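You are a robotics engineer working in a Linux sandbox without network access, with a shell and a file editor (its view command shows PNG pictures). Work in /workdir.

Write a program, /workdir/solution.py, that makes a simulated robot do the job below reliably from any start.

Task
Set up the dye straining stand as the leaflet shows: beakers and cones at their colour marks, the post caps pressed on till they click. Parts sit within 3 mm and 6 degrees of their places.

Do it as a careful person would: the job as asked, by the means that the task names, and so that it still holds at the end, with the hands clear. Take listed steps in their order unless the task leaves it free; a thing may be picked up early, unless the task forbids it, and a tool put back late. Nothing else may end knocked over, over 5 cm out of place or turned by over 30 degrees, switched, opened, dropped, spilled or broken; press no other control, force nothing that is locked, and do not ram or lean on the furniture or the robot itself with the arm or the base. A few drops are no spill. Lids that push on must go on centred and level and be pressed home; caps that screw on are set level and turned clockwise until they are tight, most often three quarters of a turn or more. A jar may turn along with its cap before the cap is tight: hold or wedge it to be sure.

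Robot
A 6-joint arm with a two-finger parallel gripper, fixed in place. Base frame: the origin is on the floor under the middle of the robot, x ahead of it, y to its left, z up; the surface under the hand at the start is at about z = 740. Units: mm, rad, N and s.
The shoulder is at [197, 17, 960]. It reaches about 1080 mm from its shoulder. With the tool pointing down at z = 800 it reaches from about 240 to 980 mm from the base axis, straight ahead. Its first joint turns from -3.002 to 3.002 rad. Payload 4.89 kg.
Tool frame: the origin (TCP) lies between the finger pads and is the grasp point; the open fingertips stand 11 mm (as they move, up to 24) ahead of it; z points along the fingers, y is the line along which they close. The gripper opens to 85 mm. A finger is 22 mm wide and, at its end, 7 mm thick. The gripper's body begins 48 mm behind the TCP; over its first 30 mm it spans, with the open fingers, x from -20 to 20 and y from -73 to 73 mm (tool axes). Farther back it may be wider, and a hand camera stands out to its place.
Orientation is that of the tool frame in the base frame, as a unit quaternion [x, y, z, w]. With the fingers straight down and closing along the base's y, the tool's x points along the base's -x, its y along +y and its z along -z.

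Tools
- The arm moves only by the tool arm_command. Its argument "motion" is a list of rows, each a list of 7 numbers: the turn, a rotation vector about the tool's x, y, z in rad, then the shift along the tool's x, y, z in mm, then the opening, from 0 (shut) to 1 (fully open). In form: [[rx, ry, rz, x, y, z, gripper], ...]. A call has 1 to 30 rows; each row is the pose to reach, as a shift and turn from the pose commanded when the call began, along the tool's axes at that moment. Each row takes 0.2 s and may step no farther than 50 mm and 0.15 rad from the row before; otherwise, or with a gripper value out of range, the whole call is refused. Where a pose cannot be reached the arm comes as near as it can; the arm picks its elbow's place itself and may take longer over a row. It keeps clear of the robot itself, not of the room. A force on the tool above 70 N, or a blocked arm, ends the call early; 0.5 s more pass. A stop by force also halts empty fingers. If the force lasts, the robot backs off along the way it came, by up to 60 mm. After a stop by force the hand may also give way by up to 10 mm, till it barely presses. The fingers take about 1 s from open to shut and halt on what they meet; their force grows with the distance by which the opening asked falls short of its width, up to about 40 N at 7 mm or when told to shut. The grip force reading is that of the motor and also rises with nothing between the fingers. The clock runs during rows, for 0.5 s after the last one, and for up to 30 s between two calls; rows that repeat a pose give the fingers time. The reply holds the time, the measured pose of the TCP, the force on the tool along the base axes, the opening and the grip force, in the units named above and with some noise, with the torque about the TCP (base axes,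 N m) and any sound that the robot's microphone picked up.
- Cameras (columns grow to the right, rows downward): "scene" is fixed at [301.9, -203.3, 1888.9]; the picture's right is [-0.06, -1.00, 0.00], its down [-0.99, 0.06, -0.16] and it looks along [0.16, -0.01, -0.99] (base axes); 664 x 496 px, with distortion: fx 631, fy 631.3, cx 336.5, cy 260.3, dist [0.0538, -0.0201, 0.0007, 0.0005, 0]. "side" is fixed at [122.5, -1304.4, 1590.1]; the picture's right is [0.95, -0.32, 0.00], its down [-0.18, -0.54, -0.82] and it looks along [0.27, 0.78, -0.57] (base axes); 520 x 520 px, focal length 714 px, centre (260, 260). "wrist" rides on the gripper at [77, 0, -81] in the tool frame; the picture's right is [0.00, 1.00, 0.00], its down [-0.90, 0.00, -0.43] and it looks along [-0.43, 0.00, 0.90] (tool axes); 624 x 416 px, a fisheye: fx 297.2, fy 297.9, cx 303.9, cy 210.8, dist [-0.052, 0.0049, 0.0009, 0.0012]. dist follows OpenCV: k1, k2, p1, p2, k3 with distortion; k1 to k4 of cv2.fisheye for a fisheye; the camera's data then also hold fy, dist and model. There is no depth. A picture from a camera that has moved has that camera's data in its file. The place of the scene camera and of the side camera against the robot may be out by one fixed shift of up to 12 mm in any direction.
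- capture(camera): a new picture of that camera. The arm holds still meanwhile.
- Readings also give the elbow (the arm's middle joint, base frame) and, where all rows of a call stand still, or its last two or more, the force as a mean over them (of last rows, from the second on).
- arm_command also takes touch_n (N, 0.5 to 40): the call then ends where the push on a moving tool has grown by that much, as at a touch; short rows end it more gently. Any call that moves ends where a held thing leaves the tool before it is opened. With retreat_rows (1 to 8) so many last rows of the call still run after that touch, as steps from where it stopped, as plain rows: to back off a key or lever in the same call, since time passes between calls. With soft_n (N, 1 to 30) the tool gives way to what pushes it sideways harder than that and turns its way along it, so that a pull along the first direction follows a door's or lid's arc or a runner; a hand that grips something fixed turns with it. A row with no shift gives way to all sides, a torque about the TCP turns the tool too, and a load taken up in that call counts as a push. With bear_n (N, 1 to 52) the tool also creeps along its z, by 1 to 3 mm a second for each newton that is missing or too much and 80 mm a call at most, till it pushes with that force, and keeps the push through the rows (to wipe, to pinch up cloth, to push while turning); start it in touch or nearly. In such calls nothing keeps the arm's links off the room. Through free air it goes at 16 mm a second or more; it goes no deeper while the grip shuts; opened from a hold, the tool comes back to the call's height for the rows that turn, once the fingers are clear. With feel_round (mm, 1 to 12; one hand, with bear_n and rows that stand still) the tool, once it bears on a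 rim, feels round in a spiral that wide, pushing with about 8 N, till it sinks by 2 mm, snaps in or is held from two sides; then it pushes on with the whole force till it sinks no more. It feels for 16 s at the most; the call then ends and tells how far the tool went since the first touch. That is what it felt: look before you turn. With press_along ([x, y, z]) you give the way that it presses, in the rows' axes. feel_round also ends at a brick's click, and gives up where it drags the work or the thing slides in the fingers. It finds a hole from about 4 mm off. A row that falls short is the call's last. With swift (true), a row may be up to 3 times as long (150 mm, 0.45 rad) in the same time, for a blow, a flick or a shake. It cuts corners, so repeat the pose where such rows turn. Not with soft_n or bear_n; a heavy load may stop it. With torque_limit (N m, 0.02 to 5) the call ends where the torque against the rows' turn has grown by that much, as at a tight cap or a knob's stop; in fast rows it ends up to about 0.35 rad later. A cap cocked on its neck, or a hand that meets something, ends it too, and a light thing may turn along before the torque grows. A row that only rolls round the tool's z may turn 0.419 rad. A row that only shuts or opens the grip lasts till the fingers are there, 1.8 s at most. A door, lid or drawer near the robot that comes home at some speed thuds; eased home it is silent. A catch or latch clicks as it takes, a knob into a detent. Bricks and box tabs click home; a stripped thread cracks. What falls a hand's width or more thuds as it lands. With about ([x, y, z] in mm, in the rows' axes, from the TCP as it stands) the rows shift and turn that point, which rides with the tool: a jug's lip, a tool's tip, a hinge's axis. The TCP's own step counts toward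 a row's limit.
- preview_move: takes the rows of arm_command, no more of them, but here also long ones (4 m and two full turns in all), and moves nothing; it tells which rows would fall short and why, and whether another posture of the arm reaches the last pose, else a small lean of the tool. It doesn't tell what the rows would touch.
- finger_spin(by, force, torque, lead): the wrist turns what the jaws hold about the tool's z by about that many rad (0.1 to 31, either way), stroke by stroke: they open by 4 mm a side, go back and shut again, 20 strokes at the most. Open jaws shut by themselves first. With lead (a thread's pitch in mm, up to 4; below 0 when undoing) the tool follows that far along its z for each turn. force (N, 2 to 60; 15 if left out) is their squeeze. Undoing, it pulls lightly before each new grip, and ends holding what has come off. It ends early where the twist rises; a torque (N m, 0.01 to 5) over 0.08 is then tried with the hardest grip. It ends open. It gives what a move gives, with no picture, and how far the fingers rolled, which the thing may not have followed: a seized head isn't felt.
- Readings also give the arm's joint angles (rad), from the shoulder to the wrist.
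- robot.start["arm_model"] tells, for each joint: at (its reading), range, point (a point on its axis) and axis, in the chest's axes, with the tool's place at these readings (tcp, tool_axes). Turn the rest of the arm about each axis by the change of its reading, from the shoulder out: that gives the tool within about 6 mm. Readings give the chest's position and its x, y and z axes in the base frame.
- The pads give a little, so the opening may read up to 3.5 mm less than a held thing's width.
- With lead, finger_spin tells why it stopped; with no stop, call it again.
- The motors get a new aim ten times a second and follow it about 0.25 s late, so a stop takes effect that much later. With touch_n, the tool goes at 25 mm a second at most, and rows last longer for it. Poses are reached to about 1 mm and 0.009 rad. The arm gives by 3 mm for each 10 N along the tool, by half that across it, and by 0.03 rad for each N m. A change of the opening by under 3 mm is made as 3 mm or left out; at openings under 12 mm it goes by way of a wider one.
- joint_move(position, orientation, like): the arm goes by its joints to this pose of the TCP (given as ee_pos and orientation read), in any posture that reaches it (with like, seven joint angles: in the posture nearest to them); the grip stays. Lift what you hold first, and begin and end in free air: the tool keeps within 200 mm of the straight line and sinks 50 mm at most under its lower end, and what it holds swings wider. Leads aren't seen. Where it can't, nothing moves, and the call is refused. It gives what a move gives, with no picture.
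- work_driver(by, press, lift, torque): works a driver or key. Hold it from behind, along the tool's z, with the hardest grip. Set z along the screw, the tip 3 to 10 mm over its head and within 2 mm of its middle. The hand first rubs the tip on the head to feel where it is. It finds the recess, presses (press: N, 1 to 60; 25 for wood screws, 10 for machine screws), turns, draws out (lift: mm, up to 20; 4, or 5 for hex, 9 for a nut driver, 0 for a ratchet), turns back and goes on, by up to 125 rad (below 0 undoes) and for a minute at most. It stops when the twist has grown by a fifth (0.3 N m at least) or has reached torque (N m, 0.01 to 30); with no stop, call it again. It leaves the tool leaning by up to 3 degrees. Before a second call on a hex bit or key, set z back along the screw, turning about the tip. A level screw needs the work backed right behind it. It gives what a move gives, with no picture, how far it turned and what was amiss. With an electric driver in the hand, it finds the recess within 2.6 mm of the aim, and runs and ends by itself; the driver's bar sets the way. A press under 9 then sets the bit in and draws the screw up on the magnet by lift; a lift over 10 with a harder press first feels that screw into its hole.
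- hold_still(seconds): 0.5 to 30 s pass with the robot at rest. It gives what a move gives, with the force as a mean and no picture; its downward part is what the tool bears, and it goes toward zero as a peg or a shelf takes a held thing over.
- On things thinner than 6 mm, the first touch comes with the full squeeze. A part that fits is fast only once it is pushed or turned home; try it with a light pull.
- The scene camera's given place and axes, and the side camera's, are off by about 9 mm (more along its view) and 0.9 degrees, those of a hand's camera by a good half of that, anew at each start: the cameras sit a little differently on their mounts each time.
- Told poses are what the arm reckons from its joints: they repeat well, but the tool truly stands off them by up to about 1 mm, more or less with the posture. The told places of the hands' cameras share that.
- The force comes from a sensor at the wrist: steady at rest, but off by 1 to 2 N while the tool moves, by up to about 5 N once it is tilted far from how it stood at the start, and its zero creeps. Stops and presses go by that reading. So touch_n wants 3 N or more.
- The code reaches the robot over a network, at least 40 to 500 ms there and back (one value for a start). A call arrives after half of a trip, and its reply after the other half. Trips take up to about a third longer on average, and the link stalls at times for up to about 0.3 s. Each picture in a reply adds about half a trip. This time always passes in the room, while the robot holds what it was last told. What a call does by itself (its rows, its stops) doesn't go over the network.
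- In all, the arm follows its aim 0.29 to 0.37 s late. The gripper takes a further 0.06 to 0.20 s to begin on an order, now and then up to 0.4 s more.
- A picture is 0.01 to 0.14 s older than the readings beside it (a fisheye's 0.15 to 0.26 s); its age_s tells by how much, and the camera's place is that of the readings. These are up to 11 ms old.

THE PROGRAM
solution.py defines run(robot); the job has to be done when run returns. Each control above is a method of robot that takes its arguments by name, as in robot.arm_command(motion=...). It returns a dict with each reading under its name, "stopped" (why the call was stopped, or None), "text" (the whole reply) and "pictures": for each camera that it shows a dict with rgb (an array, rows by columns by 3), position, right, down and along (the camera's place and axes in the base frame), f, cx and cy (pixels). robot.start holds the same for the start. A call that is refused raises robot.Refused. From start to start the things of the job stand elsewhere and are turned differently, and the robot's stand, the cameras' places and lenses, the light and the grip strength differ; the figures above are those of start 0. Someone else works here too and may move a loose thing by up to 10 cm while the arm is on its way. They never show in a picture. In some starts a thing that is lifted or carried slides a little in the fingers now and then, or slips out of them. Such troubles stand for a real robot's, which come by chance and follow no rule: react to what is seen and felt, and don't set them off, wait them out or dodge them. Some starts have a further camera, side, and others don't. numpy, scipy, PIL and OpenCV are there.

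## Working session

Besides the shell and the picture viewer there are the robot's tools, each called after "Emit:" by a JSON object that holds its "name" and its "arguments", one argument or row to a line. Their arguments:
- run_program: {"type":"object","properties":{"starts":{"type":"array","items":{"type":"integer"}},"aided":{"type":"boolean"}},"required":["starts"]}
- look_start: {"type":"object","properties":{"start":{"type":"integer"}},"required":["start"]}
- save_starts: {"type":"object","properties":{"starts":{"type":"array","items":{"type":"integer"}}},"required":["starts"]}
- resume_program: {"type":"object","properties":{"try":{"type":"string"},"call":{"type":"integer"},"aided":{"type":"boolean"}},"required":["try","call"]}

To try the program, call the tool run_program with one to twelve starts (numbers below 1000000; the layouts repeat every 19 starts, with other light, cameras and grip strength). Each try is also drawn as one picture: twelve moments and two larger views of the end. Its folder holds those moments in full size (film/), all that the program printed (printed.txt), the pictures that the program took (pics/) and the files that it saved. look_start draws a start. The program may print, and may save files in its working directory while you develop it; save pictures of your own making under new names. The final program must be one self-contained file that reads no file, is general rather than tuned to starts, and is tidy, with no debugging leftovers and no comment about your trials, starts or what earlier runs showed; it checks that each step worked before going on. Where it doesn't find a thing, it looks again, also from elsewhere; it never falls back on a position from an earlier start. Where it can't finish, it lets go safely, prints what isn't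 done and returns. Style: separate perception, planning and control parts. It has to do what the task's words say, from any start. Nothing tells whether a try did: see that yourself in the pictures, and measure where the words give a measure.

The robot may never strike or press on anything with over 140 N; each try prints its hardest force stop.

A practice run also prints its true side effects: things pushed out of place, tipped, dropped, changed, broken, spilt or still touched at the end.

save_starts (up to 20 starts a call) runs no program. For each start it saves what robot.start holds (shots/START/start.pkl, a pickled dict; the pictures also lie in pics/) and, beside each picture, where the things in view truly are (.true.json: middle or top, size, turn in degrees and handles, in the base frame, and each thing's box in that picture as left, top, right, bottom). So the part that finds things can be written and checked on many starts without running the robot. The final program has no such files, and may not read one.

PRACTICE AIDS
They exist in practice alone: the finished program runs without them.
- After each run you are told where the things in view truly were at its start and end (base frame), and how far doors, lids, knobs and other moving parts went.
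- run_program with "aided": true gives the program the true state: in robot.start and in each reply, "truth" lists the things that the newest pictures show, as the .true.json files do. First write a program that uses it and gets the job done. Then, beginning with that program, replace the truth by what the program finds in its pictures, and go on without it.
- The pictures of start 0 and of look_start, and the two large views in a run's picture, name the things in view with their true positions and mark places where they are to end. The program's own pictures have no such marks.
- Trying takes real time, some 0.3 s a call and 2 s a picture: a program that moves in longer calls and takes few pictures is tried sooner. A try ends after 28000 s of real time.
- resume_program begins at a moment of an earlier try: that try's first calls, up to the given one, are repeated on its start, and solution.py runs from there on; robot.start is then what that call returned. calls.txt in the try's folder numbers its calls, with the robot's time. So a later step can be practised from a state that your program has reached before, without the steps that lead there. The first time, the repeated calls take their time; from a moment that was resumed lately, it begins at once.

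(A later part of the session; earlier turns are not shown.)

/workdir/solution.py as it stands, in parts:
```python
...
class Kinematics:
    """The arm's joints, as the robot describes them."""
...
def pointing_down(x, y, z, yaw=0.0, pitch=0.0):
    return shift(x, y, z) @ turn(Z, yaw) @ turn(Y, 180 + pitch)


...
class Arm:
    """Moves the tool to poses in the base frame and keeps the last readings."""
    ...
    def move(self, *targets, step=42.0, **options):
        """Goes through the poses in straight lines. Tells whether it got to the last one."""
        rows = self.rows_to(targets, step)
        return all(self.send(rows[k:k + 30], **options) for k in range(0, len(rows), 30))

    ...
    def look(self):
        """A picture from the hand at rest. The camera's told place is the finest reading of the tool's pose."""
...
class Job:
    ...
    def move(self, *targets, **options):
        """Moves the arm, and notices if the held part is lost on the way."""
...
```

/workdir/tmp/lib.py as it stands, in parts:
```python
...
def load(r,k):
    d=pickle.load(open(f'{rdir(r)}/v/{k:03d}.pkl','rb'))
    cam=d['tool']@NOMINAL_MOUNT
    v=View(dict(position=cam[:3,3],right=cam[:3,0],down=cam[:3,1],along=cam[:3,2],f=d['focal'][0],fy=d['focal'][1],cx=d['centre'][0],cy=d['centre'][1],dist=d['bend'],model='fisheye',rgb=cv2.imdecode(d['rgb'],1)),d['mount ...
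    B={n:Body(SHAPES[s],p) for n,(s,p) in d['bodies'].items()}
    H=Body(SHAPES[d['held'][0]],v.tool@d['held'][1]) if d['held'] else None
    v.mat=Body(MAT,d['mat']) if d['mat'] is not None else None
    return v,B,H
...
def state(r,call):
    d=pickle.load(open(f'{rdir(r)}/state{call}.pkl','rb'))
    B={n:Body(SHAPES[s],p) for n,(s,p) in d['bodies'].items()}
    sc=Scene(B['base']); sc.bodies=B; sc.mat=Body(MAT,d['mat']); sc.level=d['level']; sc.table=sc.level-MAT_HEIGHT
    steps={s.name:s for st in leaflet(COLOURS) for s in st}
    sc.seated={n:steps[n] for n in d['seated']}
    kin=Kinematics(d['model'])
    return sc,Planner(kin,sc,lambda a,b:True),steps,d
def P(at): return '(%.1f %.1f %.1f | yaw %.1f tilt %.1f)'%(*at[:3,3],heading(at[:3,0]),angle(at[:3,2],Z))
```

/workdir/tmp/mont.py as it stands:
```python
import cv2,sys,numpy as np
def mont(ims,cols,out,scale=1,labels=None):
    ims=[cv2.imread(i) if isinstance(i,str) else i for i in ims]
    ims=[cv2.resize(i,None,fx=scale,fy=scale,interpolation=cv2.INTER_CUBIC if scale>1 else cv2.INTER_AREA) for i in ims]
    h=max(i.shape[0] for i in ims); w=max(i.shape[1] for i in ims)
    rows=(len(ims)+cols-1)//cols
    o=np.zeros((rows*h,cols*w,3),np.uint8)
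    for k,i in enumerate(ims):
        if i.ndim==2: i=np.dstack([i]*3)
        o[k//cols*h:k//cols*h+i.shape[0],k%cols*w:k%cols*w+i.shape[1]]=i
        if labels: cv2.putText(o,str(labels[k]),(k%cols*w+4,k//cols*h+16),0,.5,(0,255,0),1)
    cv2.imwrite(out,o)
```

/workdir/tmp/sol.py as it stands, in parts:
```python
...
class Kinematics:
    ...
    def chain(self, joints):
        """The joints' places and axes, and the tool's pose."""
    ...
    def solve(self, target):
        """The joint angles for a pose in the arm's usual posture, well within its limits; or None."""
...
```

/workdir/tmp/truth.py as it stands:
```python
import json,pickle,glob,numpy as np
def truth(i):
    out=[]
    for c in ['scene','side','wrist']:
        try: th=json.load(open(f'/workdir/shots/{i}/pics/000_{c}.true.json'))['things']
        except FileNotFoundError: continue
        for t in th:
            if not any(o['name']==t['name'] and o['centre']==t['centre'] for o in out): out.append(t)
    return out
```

View /workdir/runs/013_start3/film.png

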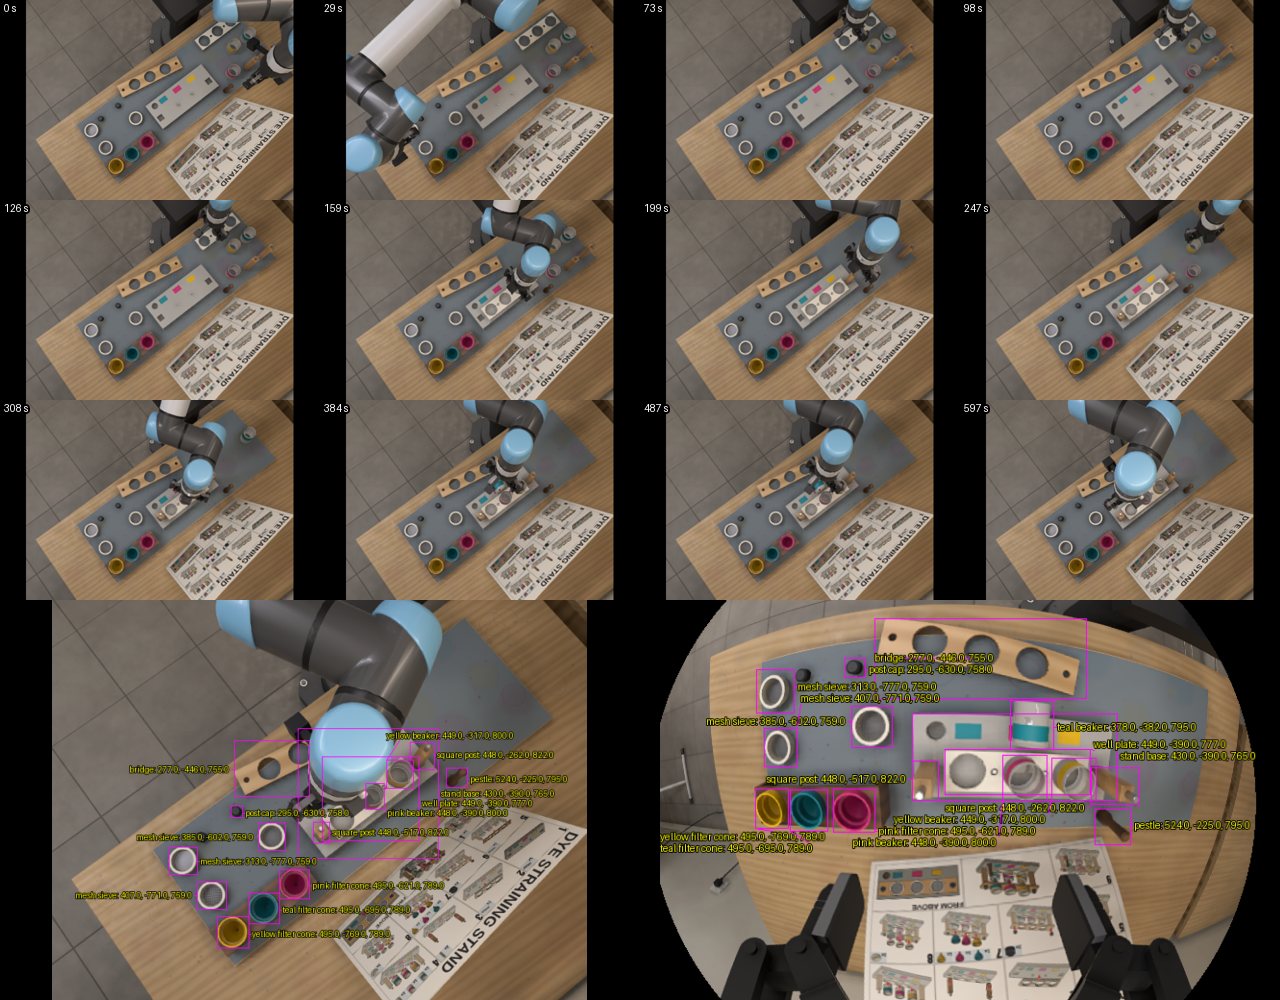

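```bash
cd /workdir && grep -n -B2 -A1 "leant" runs/008_start1/dev.txt runs/011_start8/dev.txt runs/012_start22/dev.txt | cut -c1-230; ls shots/3 shots/3/pics shots/8/pics; cd tmp; python3 - <<'EOF'
from lib import *
sc,pl,steps,d=state('013_start3',26)
k=pl.kinematics
print(d['model'])
for n in (8,9,10,11,12,13,14,15,16,17,18):
    v=load('013_start3',n)[0]; j=k.solve(v.tool); print(n,P(v.tool),j, k.chain(j)[0][:4].round().tolist() if j is not None else None)
EOF
```

```text
runs/008_start1/dev.txt-295-  locate loose cap 0 True (500.3 -57.5 797.9 | yaw 179.7 tilt 179.4) moved [  51.84   54.59 -102.26] sup 0.62
runs/008_start1/dev.txt-296-  plan loose cap 0 REGRIP (500.3 -57.5 797.9 | yaw 180.0 tilt 179.4) lean 42/48 yaw 0/-60 open 36
runs/008_start1/dev.txt:297:   send 15 {} ok short [-0.03 -0.13 -0.1 ] F [ 0.2  1.5 -1.6] op 84.7 the wrist leant on something, up to 7 N
runs/008_start1/dev.txt-298-   look 68 t=467 aim-view [-0.12  0.12  0.5 ] 0.31
runs/008_start1/dev.txt-299-  REVIEW moved loose cap 0 [  59.97 -155.76  -30.48]
runs/008_start1/dev.txt-300-  locate loose cap 0 True (551.3 -213.3 759.1 | yaw -179.9 tilt 94.1) moved [-0.    0.02 -0.  ] sup 0.64
runs/008_start1/dev.txt:301:   send 11 {} ok short [-0.69  0.31  0.2 ] F [ 0.5  1.1 -1.2] op 84.7 the wrist leant on something, up to 8 N
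runs/008_start1/dev.txt-302-   look 69 t=473 aim-view [-0.82  0.17 -0.33] 0.17
--
runs/011_start8/dev.txt-247-    TRUE post cap in tool [-0.03 -0.22 22.8 ] err [ 2.72  0.27 -1.77] tilt 79 est 90.1
runs/011_start8/dev.txt-248-   send 13 {'touch_n': 3} NOT short [-0.07  0.23 -4.69] F [-2.7  0.3  0.2] op 22.1 stopped in row 11: TOUCH
runs/011_start8/dev.txt:249:   send 6 {} ok short [-0.49  0.58  0.35] F [-2.1  0.1 -1.1] op 35.6 the upper arm leant on something, up to 4 N
runs/011_start8/dev.txt-250-  plan loose cap 0 REGRIP (464.9 -22.5 760.0 | yaw -59.9 tilt 90.1) lean 36/54 yaw 120/15 open 36
runs/011_start8/dev.txt:251:   send 30 {} ok short [-0.31  0.94  0.13] F [1.  0.2 0.7] op 85.1 the upper arm leant on something, up to 6 N
runs/011_start8/dev.txt-252-   look 58 t=375 aim-view [-0.87  0.27  0.24] 0.32
--
runs/012_start22/dev.txt-8-   look 8 t=35 aim-view [-0.1  0.3 -0.5] 0.35
runs/012_start22/dev.txt-9-   look 9 t=38 aim-view [ 0.34 -0.79  0.33] 0.29
runs/012_start22/dev.txt:10:   send 7 {} ok short [ 1.14 -0.29 -0.47] F [-0.3 -0.4  0.3] op 85.2 the upper arm leant on something, up to 15 N
runs/012_start22/dev.txt-11-   look 10 t=42 aim-view [ 1.34  0.1  -0.25] 0.35
--
runs/012_start22/dev.txt-13-STEP well plate t=42 real=208 call=21
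runs/012_start22/dev.txt-14-  plan loose well plate 0 final (294.6 -85.8 748.2 | yaw 90.0 tilt 0.0) lean 6/6 yaw 90/-90 open 72
runs/012_start22/dev.txt:15:   send 22 {} ok short [-0.66  0.12  0.03] F [-0.4  0.3 -0.1] op 85.2 the upper arm leant on something, up to 14 N
runs/012_start22/dev.txt-16-   look 11 t=78 aim-view [-0.17  0.31  0.06] 0.32
--
runs/012_start22/dev.txt-21-    TRUE well plate in tool [-38.1   -0.17  18.99] err [ 1.11 -0.07  0.34] tilt 0 est 0.1
runs/012_start22/dev.txt-22-  grasped op 58.0 of 58 gf 27.4
runs/012_start22/dev.txt:23:   send 30 {} ok short [ 0.37 -0.18 -0.39] F [ 0.  0. -1.] op 58.0 the upper arm leant on something, up to 14 N
runs/012_start22/dev.txt-24-   look 13 t=97 aim-view [ 0.13 -0.17 -0.04] 0.33
shots/3:
pics
start.pkl

shots/3/pics:
000_scene.json
000_scene.png
000_scene.true.json
000_side.json
000_side.png
000_side.true.json
000_wrist.json
000_wrist.png
000_wrist.true.json

shots/8/pics:
000_scene.json
000_scene.png
000_scene.true.json
000_side.json
000_side.png
000_side.true.json
000_wrist.json
000_wrist.png
000_wrist.true.json
{'arm_model': {'at': [-0.64472, 0.1021, 0.0, 1.76366, 1.86785, 1.57132, -0.64368], 'range': [[-2.96706, 2.96706], [-1.65806, 1.95477], [0.0, 0.0], [0.03491, 2.86234], [-1.15192, 4.76475], [-2.96706, 2.96706], [-3.05433, 3.05433]], 'point': [[60.0, 0.0, 0.0], [142.9, 110.3, 0.0], [142.9, 110.3, 0.0], [98.8, -20.4, 422.8], [398.6, -245.9, 308.8], [474.9, -144.4, 308.8], [555.0, -204.6, 209.0]], 'axis': [[0.0, 0.0, 1.0], [0.601, 0.7992, 0.0], [0.0, 0.0, 0.0], [0.601, 0.7992, 0.0], [-0.601, -0.7992, 0.0], [-0.7992, 0.601, -0.0022], [0.0015, -0.0017, -1.0]], 'slides': [False, False, False, False, False, False, False], 'tcp': [555.2, -204.9, 67.0], 'tool_axes': [[-1.0, 0.0011, -0.0015], [0.0011, 1.0, -0.0017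], [0.0015, -0.0017, -1.0]]}, 'chest position': [-0.0, 0.0, 960.0], 'chest axes': [[1.0, 0.0004, 0.0], [-0.0004, 1.0, 0.0], [0.0, 0.0, 1.0]]}
8 (385.6 -390.2 1008.5 | yaw -179.9 tilt 174.9) [-1.1   0.08  1.83  1.87  1.65 -1.1 ] [[60.0, 0.0, 960.0], [183.0, 62.0, 960.0], [82.0, -28.0, 1384.0], [249.0, -358.0, 1254.0]]
9 (386.6 -194.4 1008.1 | yaw -179.9 tilt 175.3) [-0.85 -0.24  2.12  1.83  1.63 -0.85] [[60.0, 0.0, 960.0], [164.0, 91.0, 960.0], [-0.0, 80.0, 1373.0], [245.0, -202.0, 1254.0]]
10 (386.4 0.6 1009.4 | yaw 179.9 tilt 174.7) [-0.39 -0.38  2.2   1.73  1.61 -0.39] [[60.0, 0.0, 960.0], [113.0, 128.0, 960.0], [-83.0, 67.0, 1355.0], [268.0, -78.0, 1259.0]]
11 (295.2 -128.4 825.1 | yaw -90.3 tilt 173.7) [-1.08 -0.26  2.69  2.33  1.52 -2.65] [[60.0, 0.0, 960.0], [182.0, 65.0, 960.0], [14.0, 100.0, 1371.0], [136.0, -127.0, 1075.0]]
12 (295.9 -123.2 769.9 | yaw -89.7 tilt 174.1) [-1.06  0.01  2.76  2.68  1.52 -2.64] [[60.0, 0.0, 960.0], [180.0, 68.0, 960.0], [68.0, 1.0, 1385.0], [137.0, -123.0, 1020.0]]
13 (295.6 -123.5 804.3 | yaw -89.7 tilt 174.0) [-1.06 -0.18  2.72  2.45  1.52 -2.64] [[60.0, 0.0, 960.0], [181.0, 67.0, 960.0], [29.0, 70.0, 1378.0], [136.0, -123.0, 1054.0]]
14 (296.8 -85.2 988.8 | yaw -179.9 tilt 175.1) [-0.84 -0.63  2.37  1.69  1.63 -0.84] [[60.0, 0.0, 960.0], [163.0, 92.0, 960.0], [-102.0, 191.0, 1304.0], [156.0, -97.0, 1236.0]]
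15 (296.1 -85.2 929.3 | yaw 80.0 tilt 174.9) [-0.98 -0.64  2.53  1.83  1.51  0.76] [[60.0, 0.0, 960.0], [174.0, 77.0, 960.0], [-75.0, 213.0, 1302.0], [132.0, -95.0, 1177.0]]
16 (296.0 -85.7 930.0 | yaw -179.9 tilt 175.1) [-0.84 -0.58  2.51  1.88  1.64 -0.84] [[60.0, 0.0, 960.0], [162.0, 92.0, 960.0], [-90.0, 177.0, 1317.0], [156.0, -96.0, 1177.0]]
17 (295.9 -85.1 929.6 | yaw -80.1 tilt 175.2) [-0.86 -0.69  2.58  1.96  1.62 -2.6 ] [[60.0, 0.0, 960.0], [164.0, 90.0, 960.0], [-111.0, 209.0, 1288.0], [132.0, -73.0, 1164.0]]
18 (296.8 -129.8 825.5 | yaw -90.1 tilt 174.2) [-1.07 -0.26  2.68  2.34  1.52 -2.64] [[60.0, 0.0, 960.0], [181.0, 66.0, 960.0], [14.0, 99.0, 1371.0], [137.0, -127.0, 1075.0]]
```

```bash
cd /workdir && python3 - <<'EOF'
import cv2,glob,numpy as np
fs=['shots/3/pics/000_scene.png','start0/pics/000_scene.png']+sorted(glob.glob('shots/*/pics/*side.png'))[:4]
print(fs)
ims=[cv2.resize(cv2.imread(f),(620,500)) for f in fs if cv2.imread(f) is not None]
while len(ims)<6: ims.append(ims[0]*0)
cv2.imwrite('tmp/a.png',np.vstack([np.hstack(ims[:3]),np.hstack(ims[3:])]))
EOF
```

```text
['shots/3/pics/000_scene.png', 'start0/pics/000_scene.png', 'shots/0/pics/000_side.png', 'shots/1/pics/000_side.png', 'shots/10/pics/000_side.png', 'shots/11/pics/000_side.png']
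```

View /workdir/tmp/a.png

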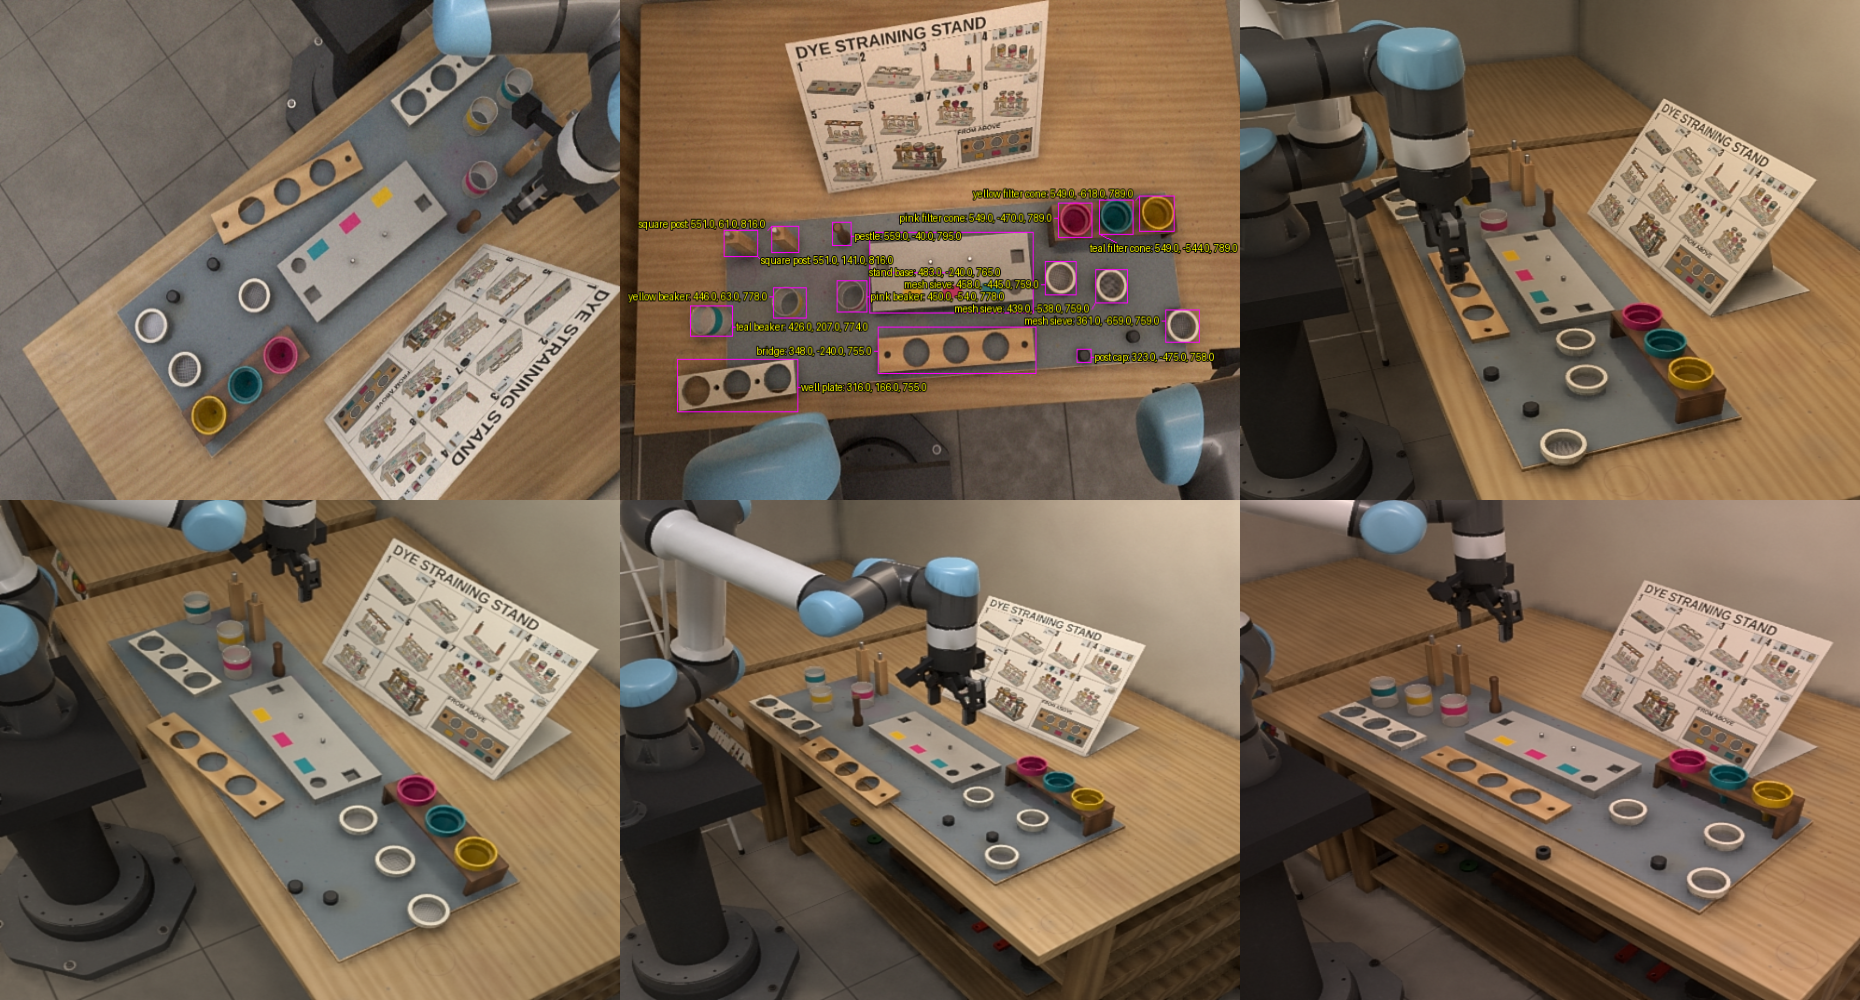

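```bash
cd /workdir && cat > tmp/probe.py <<'EOF'


def run(robot):
    arm=Arm(robot); kin=Kinematics(robot.start); log=open('dev.txt','w',buffering=1)
    np.set_printoptions(precision=2,suppress=True,linewidth=200)
    def go(t,step=42):
        arm.heard=''; ok=arm.move(t,step=step)
        print(t[:3,3],step,ok,arm.joints,arm.reading['elbow'],[l for l in arm.heard.split('\n') if 'leant' in l or 'stopped' in l],file=log)
    go(pointing_down(600,-300,1100))
    for k,(yaw,pitch) in enumerate(((180,-55),(150,-75),(120,-60))):
        go(pointing_down(600,-300,1100,yaw-360*0 if yaw<170 else 160,pitch))
        cv2.imwrite('back%d.png'%k,arm.look().rgb[:,:,::-1])
    go(pointing_down(600,-300,1100,60,0))
    go(pointing_down(386,-300,1009,0,5))
    for y in range(-260,61,40): go(pointing_down(386,y,1009,0,5),10)
    for n in ('side','scene'):
        try: cv2.imwrite(n+'_a.png',robot.capture(camera=n)['pictures'][n]['rgb'][:,:,::-1])
        except Exception as e: print(e,file=log)
    go(pointing_down(386,-194,1009,0,5),10)
    go(pointing_down(386,0,1009,0,5),42)
    go(pointing_down(386,-194,1009,0,5),42)
    go(pointing_down(386,0,1009,0,5),25)
    for z in range(980,790,-30): go(pointing_down(386,0,z,0,5),10)
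    go(pointing_down(386,0,1009,0,5),42)
EOF
cat src/*.py tmp/probe.py > solution.py
```

```text
(no output)
```

Emit:
{"name": "run_program", "arguments": {
  "starts": [3],
  "aided": true
}}

```text
start 3: the program ran to its end; ended at 60 s after 32 calls; force stops 0; side effects: airer is still touched; picture: runs/014_start3/film.png
truly, at the start (base frame, mm): stand base middle [430.0, -390.0, 765.0], turned -90.0 degrees; well plate middle [295.0, -85.0, 755.0], turned -90.0 degrees; bridge middle [277.0, -446.0, 755.0], turned -100.0 degrees; square post middle [500.0, -10.0, 816.0], turned -90.0 degrees; square post middle [500.0, -90.0, 816.0], turned -90.0 degrees; yellow beaker middle [395.0, -87.0, 778.0], turned -90.0 degrees; yellow filter cone middle [495.0, -769.0, 789.0], turned -90.0 degrees; mesh sieve middle [385.0, -602.0, 759.0], turned -90.0 degrees; pink beaker middle [480.0, -160.0, 778.0], turned -172.0 degrees; pink filter cone middle [495.0, -621.0, 789.0], turned -90.0 degrees; mesh sieve middle [407.0, -771.0, 759.0], turned 70.0 degrees; teal beaker middle [395.0, -5.0, 778.0], turned -90.0 degrees; teal filter cone middle [495.0, -695.0, 789.0], turned -90.0 degrees; mesh sieve middle [313.0, -777.0, 759.0], turned -100.0 degrees; pestle middle [524.0, -225.0, 795.0], turned -33.0 degrees; post cap middle [295.0, -630.0, 758.0], turned -90.0 degrees
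truly, at the end (base frame, mm): stand base middle [430.0, -390.0, 765.0], turned -90.0 degrees; well plate middle [295.0, -85.0, 755.0], turned -90.0 degrees; bridge middle [277.0, -446.0, 755.0], turned -100.0 degrees; square post middle [500.0, -10.0, 816.0], turned -90.0 degrees; square post middle [500.0, -90.0, 816.0], turned -90.0 degrees; yellow beaker middle [395.0, -87.0, 778.0], turned -90.0 degrees; yellow filter cone middle [495.0, -769.0, 789.0], turned -90.0 degrees; mesh sieve middle [385.0, -602.0, 759.0], turned -90.0 degrees; pink beaker middle [480.0, -160.0, 778.0], turned -172.0 degrees; pink filter cone middle [495.0, -621.0, 789.0], turned -90.0 degrees; mesh sieve middle [407.0, -771.0, 759.0], turned 70.0 degrees; teal beaker middle [395.0, -5.0, 778.0], turned -90.0 degrees; teal filter cone middle [495.0, -695.0, 789.0], turned -90.0 degrees; mesh sieve middle [313.0, -777.0, 759.0], turned -100.0 degrees; pestle middle [524.0, -225.0, 795.0], turned -33.0 degrees; post cap middle [295.0, -630.0, 758.0], turned -90.0 degrees
```

```bash
cd /workdir/runs/014_start3 && cat dev.txt | cut -c1-220 && python3 - <<'EOF'
import cv2,glob,numpy as np
fs=['back0.png','back1.png','back2.png','side_a.png','scene_a.png','/workdir/shots/3/pics/000_side.png']
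ims=[cv2.resize(cv2.imread(f),(620,460)) for f in fs if cv2.imread(f) is not None]
while len(ims)<6: ims.append(ims[0]*0)
cv2.imwrite('/workdir/tmp/a.png',np.vstack([np.hstack(ims[:3]),np.hstack(ims[3:])]))
EOF
```

```text
[ 600. -300. 1100.] 42 True [-0.73  0.27  0.    1.38  1.64  1.57 -0.73] [148.0, -69.1, 1370.2] []
[ 600. -300. 1100.] 42 False [-0.7   1.07  0.    0.06  0.25  1.63 -2.92] [349.1, -236.2, 1163.8] []
[ 600. -300. 1100.] 42 False [-0.7   1.08  0.    0.04  0.23  1.63 -2.92] [351.0, -237.0, 1158.9] []
[ 600. -300. 1100.] 42 False [-0.74  1.06  0.    0.09  0.23  1.54 -2.95] [339.3, -246.0, 1166.0] []
[ 600. -300. 1100.] 42 True [-0.73  0.27  0.    1.38  1.64  1.57 -1.78] [148.0, -69.0, 1370.0] []
[ 386. -300. 1009.] 42 True [-1.01 -0.08  0.    1.98  1.86  1.64 -1.01] [49.2, 30.9, 1383.9] []
[ 386. -260. 1009.] 10 True [-0.96 -0.14  0.    2.04  1.84  1.64 -0.96] [31.9, 52.2, 1381.0] []
[ 386. -220. 1009.] 10 True [-0.9  -0.2   0.    2.08  1.83  1.64 -0.9 ] [12.9, 71.2, 1375.9] []
[ 386. -180. 1009.] 10 True [-0.83 -0.26  0.    2.12  1.8   1.64 -0.83] [-8.0, 84.9, 1371.0] []
[ 386. -140. 1009.] 10 True [-0.75 -0.31  0.    2.15  1.78  1.63 -0.75] [-29.0, 92.8, 1365.1] []
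[ 386. -100. 1009.] 10 True [-0.66 -0.34  0.    2.18  1.76  1.62 -0.66] [-48.9, 94.0, 1359.9] []
[ 386.  -60. 1009.] 10 True [-0.56 -0.37  0.    2.19  1.75  1.62 -0.56] [-66.9, 88.2, 1356.0] ['the upper arm leant on something, up to 13 N']
[ 386.  -20. 1009.] 10 True [-0.46 -0.39  0.    2.2   1.73  1.61 -0.46] [-81.1, 76.9, 1354.1] ['the upper arm leant on something, up to 9 N']
[ 386.   20. 1009.] 10 True [-0.34 -0.39  0.    2.2   1.73  1.6  -0.34] [-89.0, 60.0, 1354.1] ['the upper arm leant on something, up to 7 N']
[ 386.   60. 1009.] 10 True [-0.22 -0.37  0.    2.19  1.73  1.59 -0.22] [-90.3, 40.9, 1356.1] []
[ 386. -194. 1009.] 10 True [-0.85 -0.24  0.    2.11  1.81  1.64 -0.85] [-0.0, 80.0, 1373.0] ['the upper arm leant on something, up to 9 N']
[ 386.    0. 1009.] 42 True [-0.39 -0.39  0.    2.2   1.73  1.61 -0.39] [-86.0, 69.0, 1353.0] ['the upper arm leant on something, up to 14 N']
[ 386. -194. 1009.] 42 True [-0.86 -0.24  0.    2.11  1.81  1.64 -0.85] [0.1, 79.9, 1372.9] ['the upper arm leant on something, up to 10 N']
[ 386.    0. 1009.] 25 True [-0.4  -0.39  0.    2.2   1.73  1.61 -0.39] [-86.1, 69.0, 1353.0] ['the upper arm leant on something, up to 14 N']
[386.   0. 980.] 10 True [-0.4  -0.36  0.    2.26  1.82  1.6  -0.4 ] [-76.9, 66.0, 1357.1] ['the upper arm leant on something, up to 7 N']
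[386.   0. 950.] 10 True [-0.4  -0.33  0.    2.32  1.91  1.6  -0.4 ] [-64.0, 60.0, 1361.8] ['the upper arm leant on something, up to 10 N']
[386.   0. 920.] 10 True [-0.4  -0.28  0.    2.38  2.01  1.6  -0.4 ] [-47.2, 53.0, 1368.0] []
[386.   0. 890.] 10 True [-0.4  -0.23  0.    2.44  2.13  1.6  -0.4 ] [-25.0, 44.0, 1374.0] []
[386.   0. 860.] 10 True [-0.4  -0.15  0.    2.48  2.24  1.6  -0.4 ] [1.9, 32.0, 1380.0] []
[386.   0. 830.] 10 True [-0.4  -0.07  0.    2.52  2.37  1.6  -0.4 ] [36.0, 18.2, 1384.0] []
[386.   0. 800.] 10 True [-0.4   0.03  0.    2.56  2.51  1.6  -0.4 ] [75.9, 1.0, 1385.2] []
[ 386.    0. 1009.] 42 True [-0.4  -0.39  0.    2.2   1.73  1.6  -0.4 ] [-87.0, 70.0, 1352.9] ['the upper arm leant on something, up to 11 N']
```

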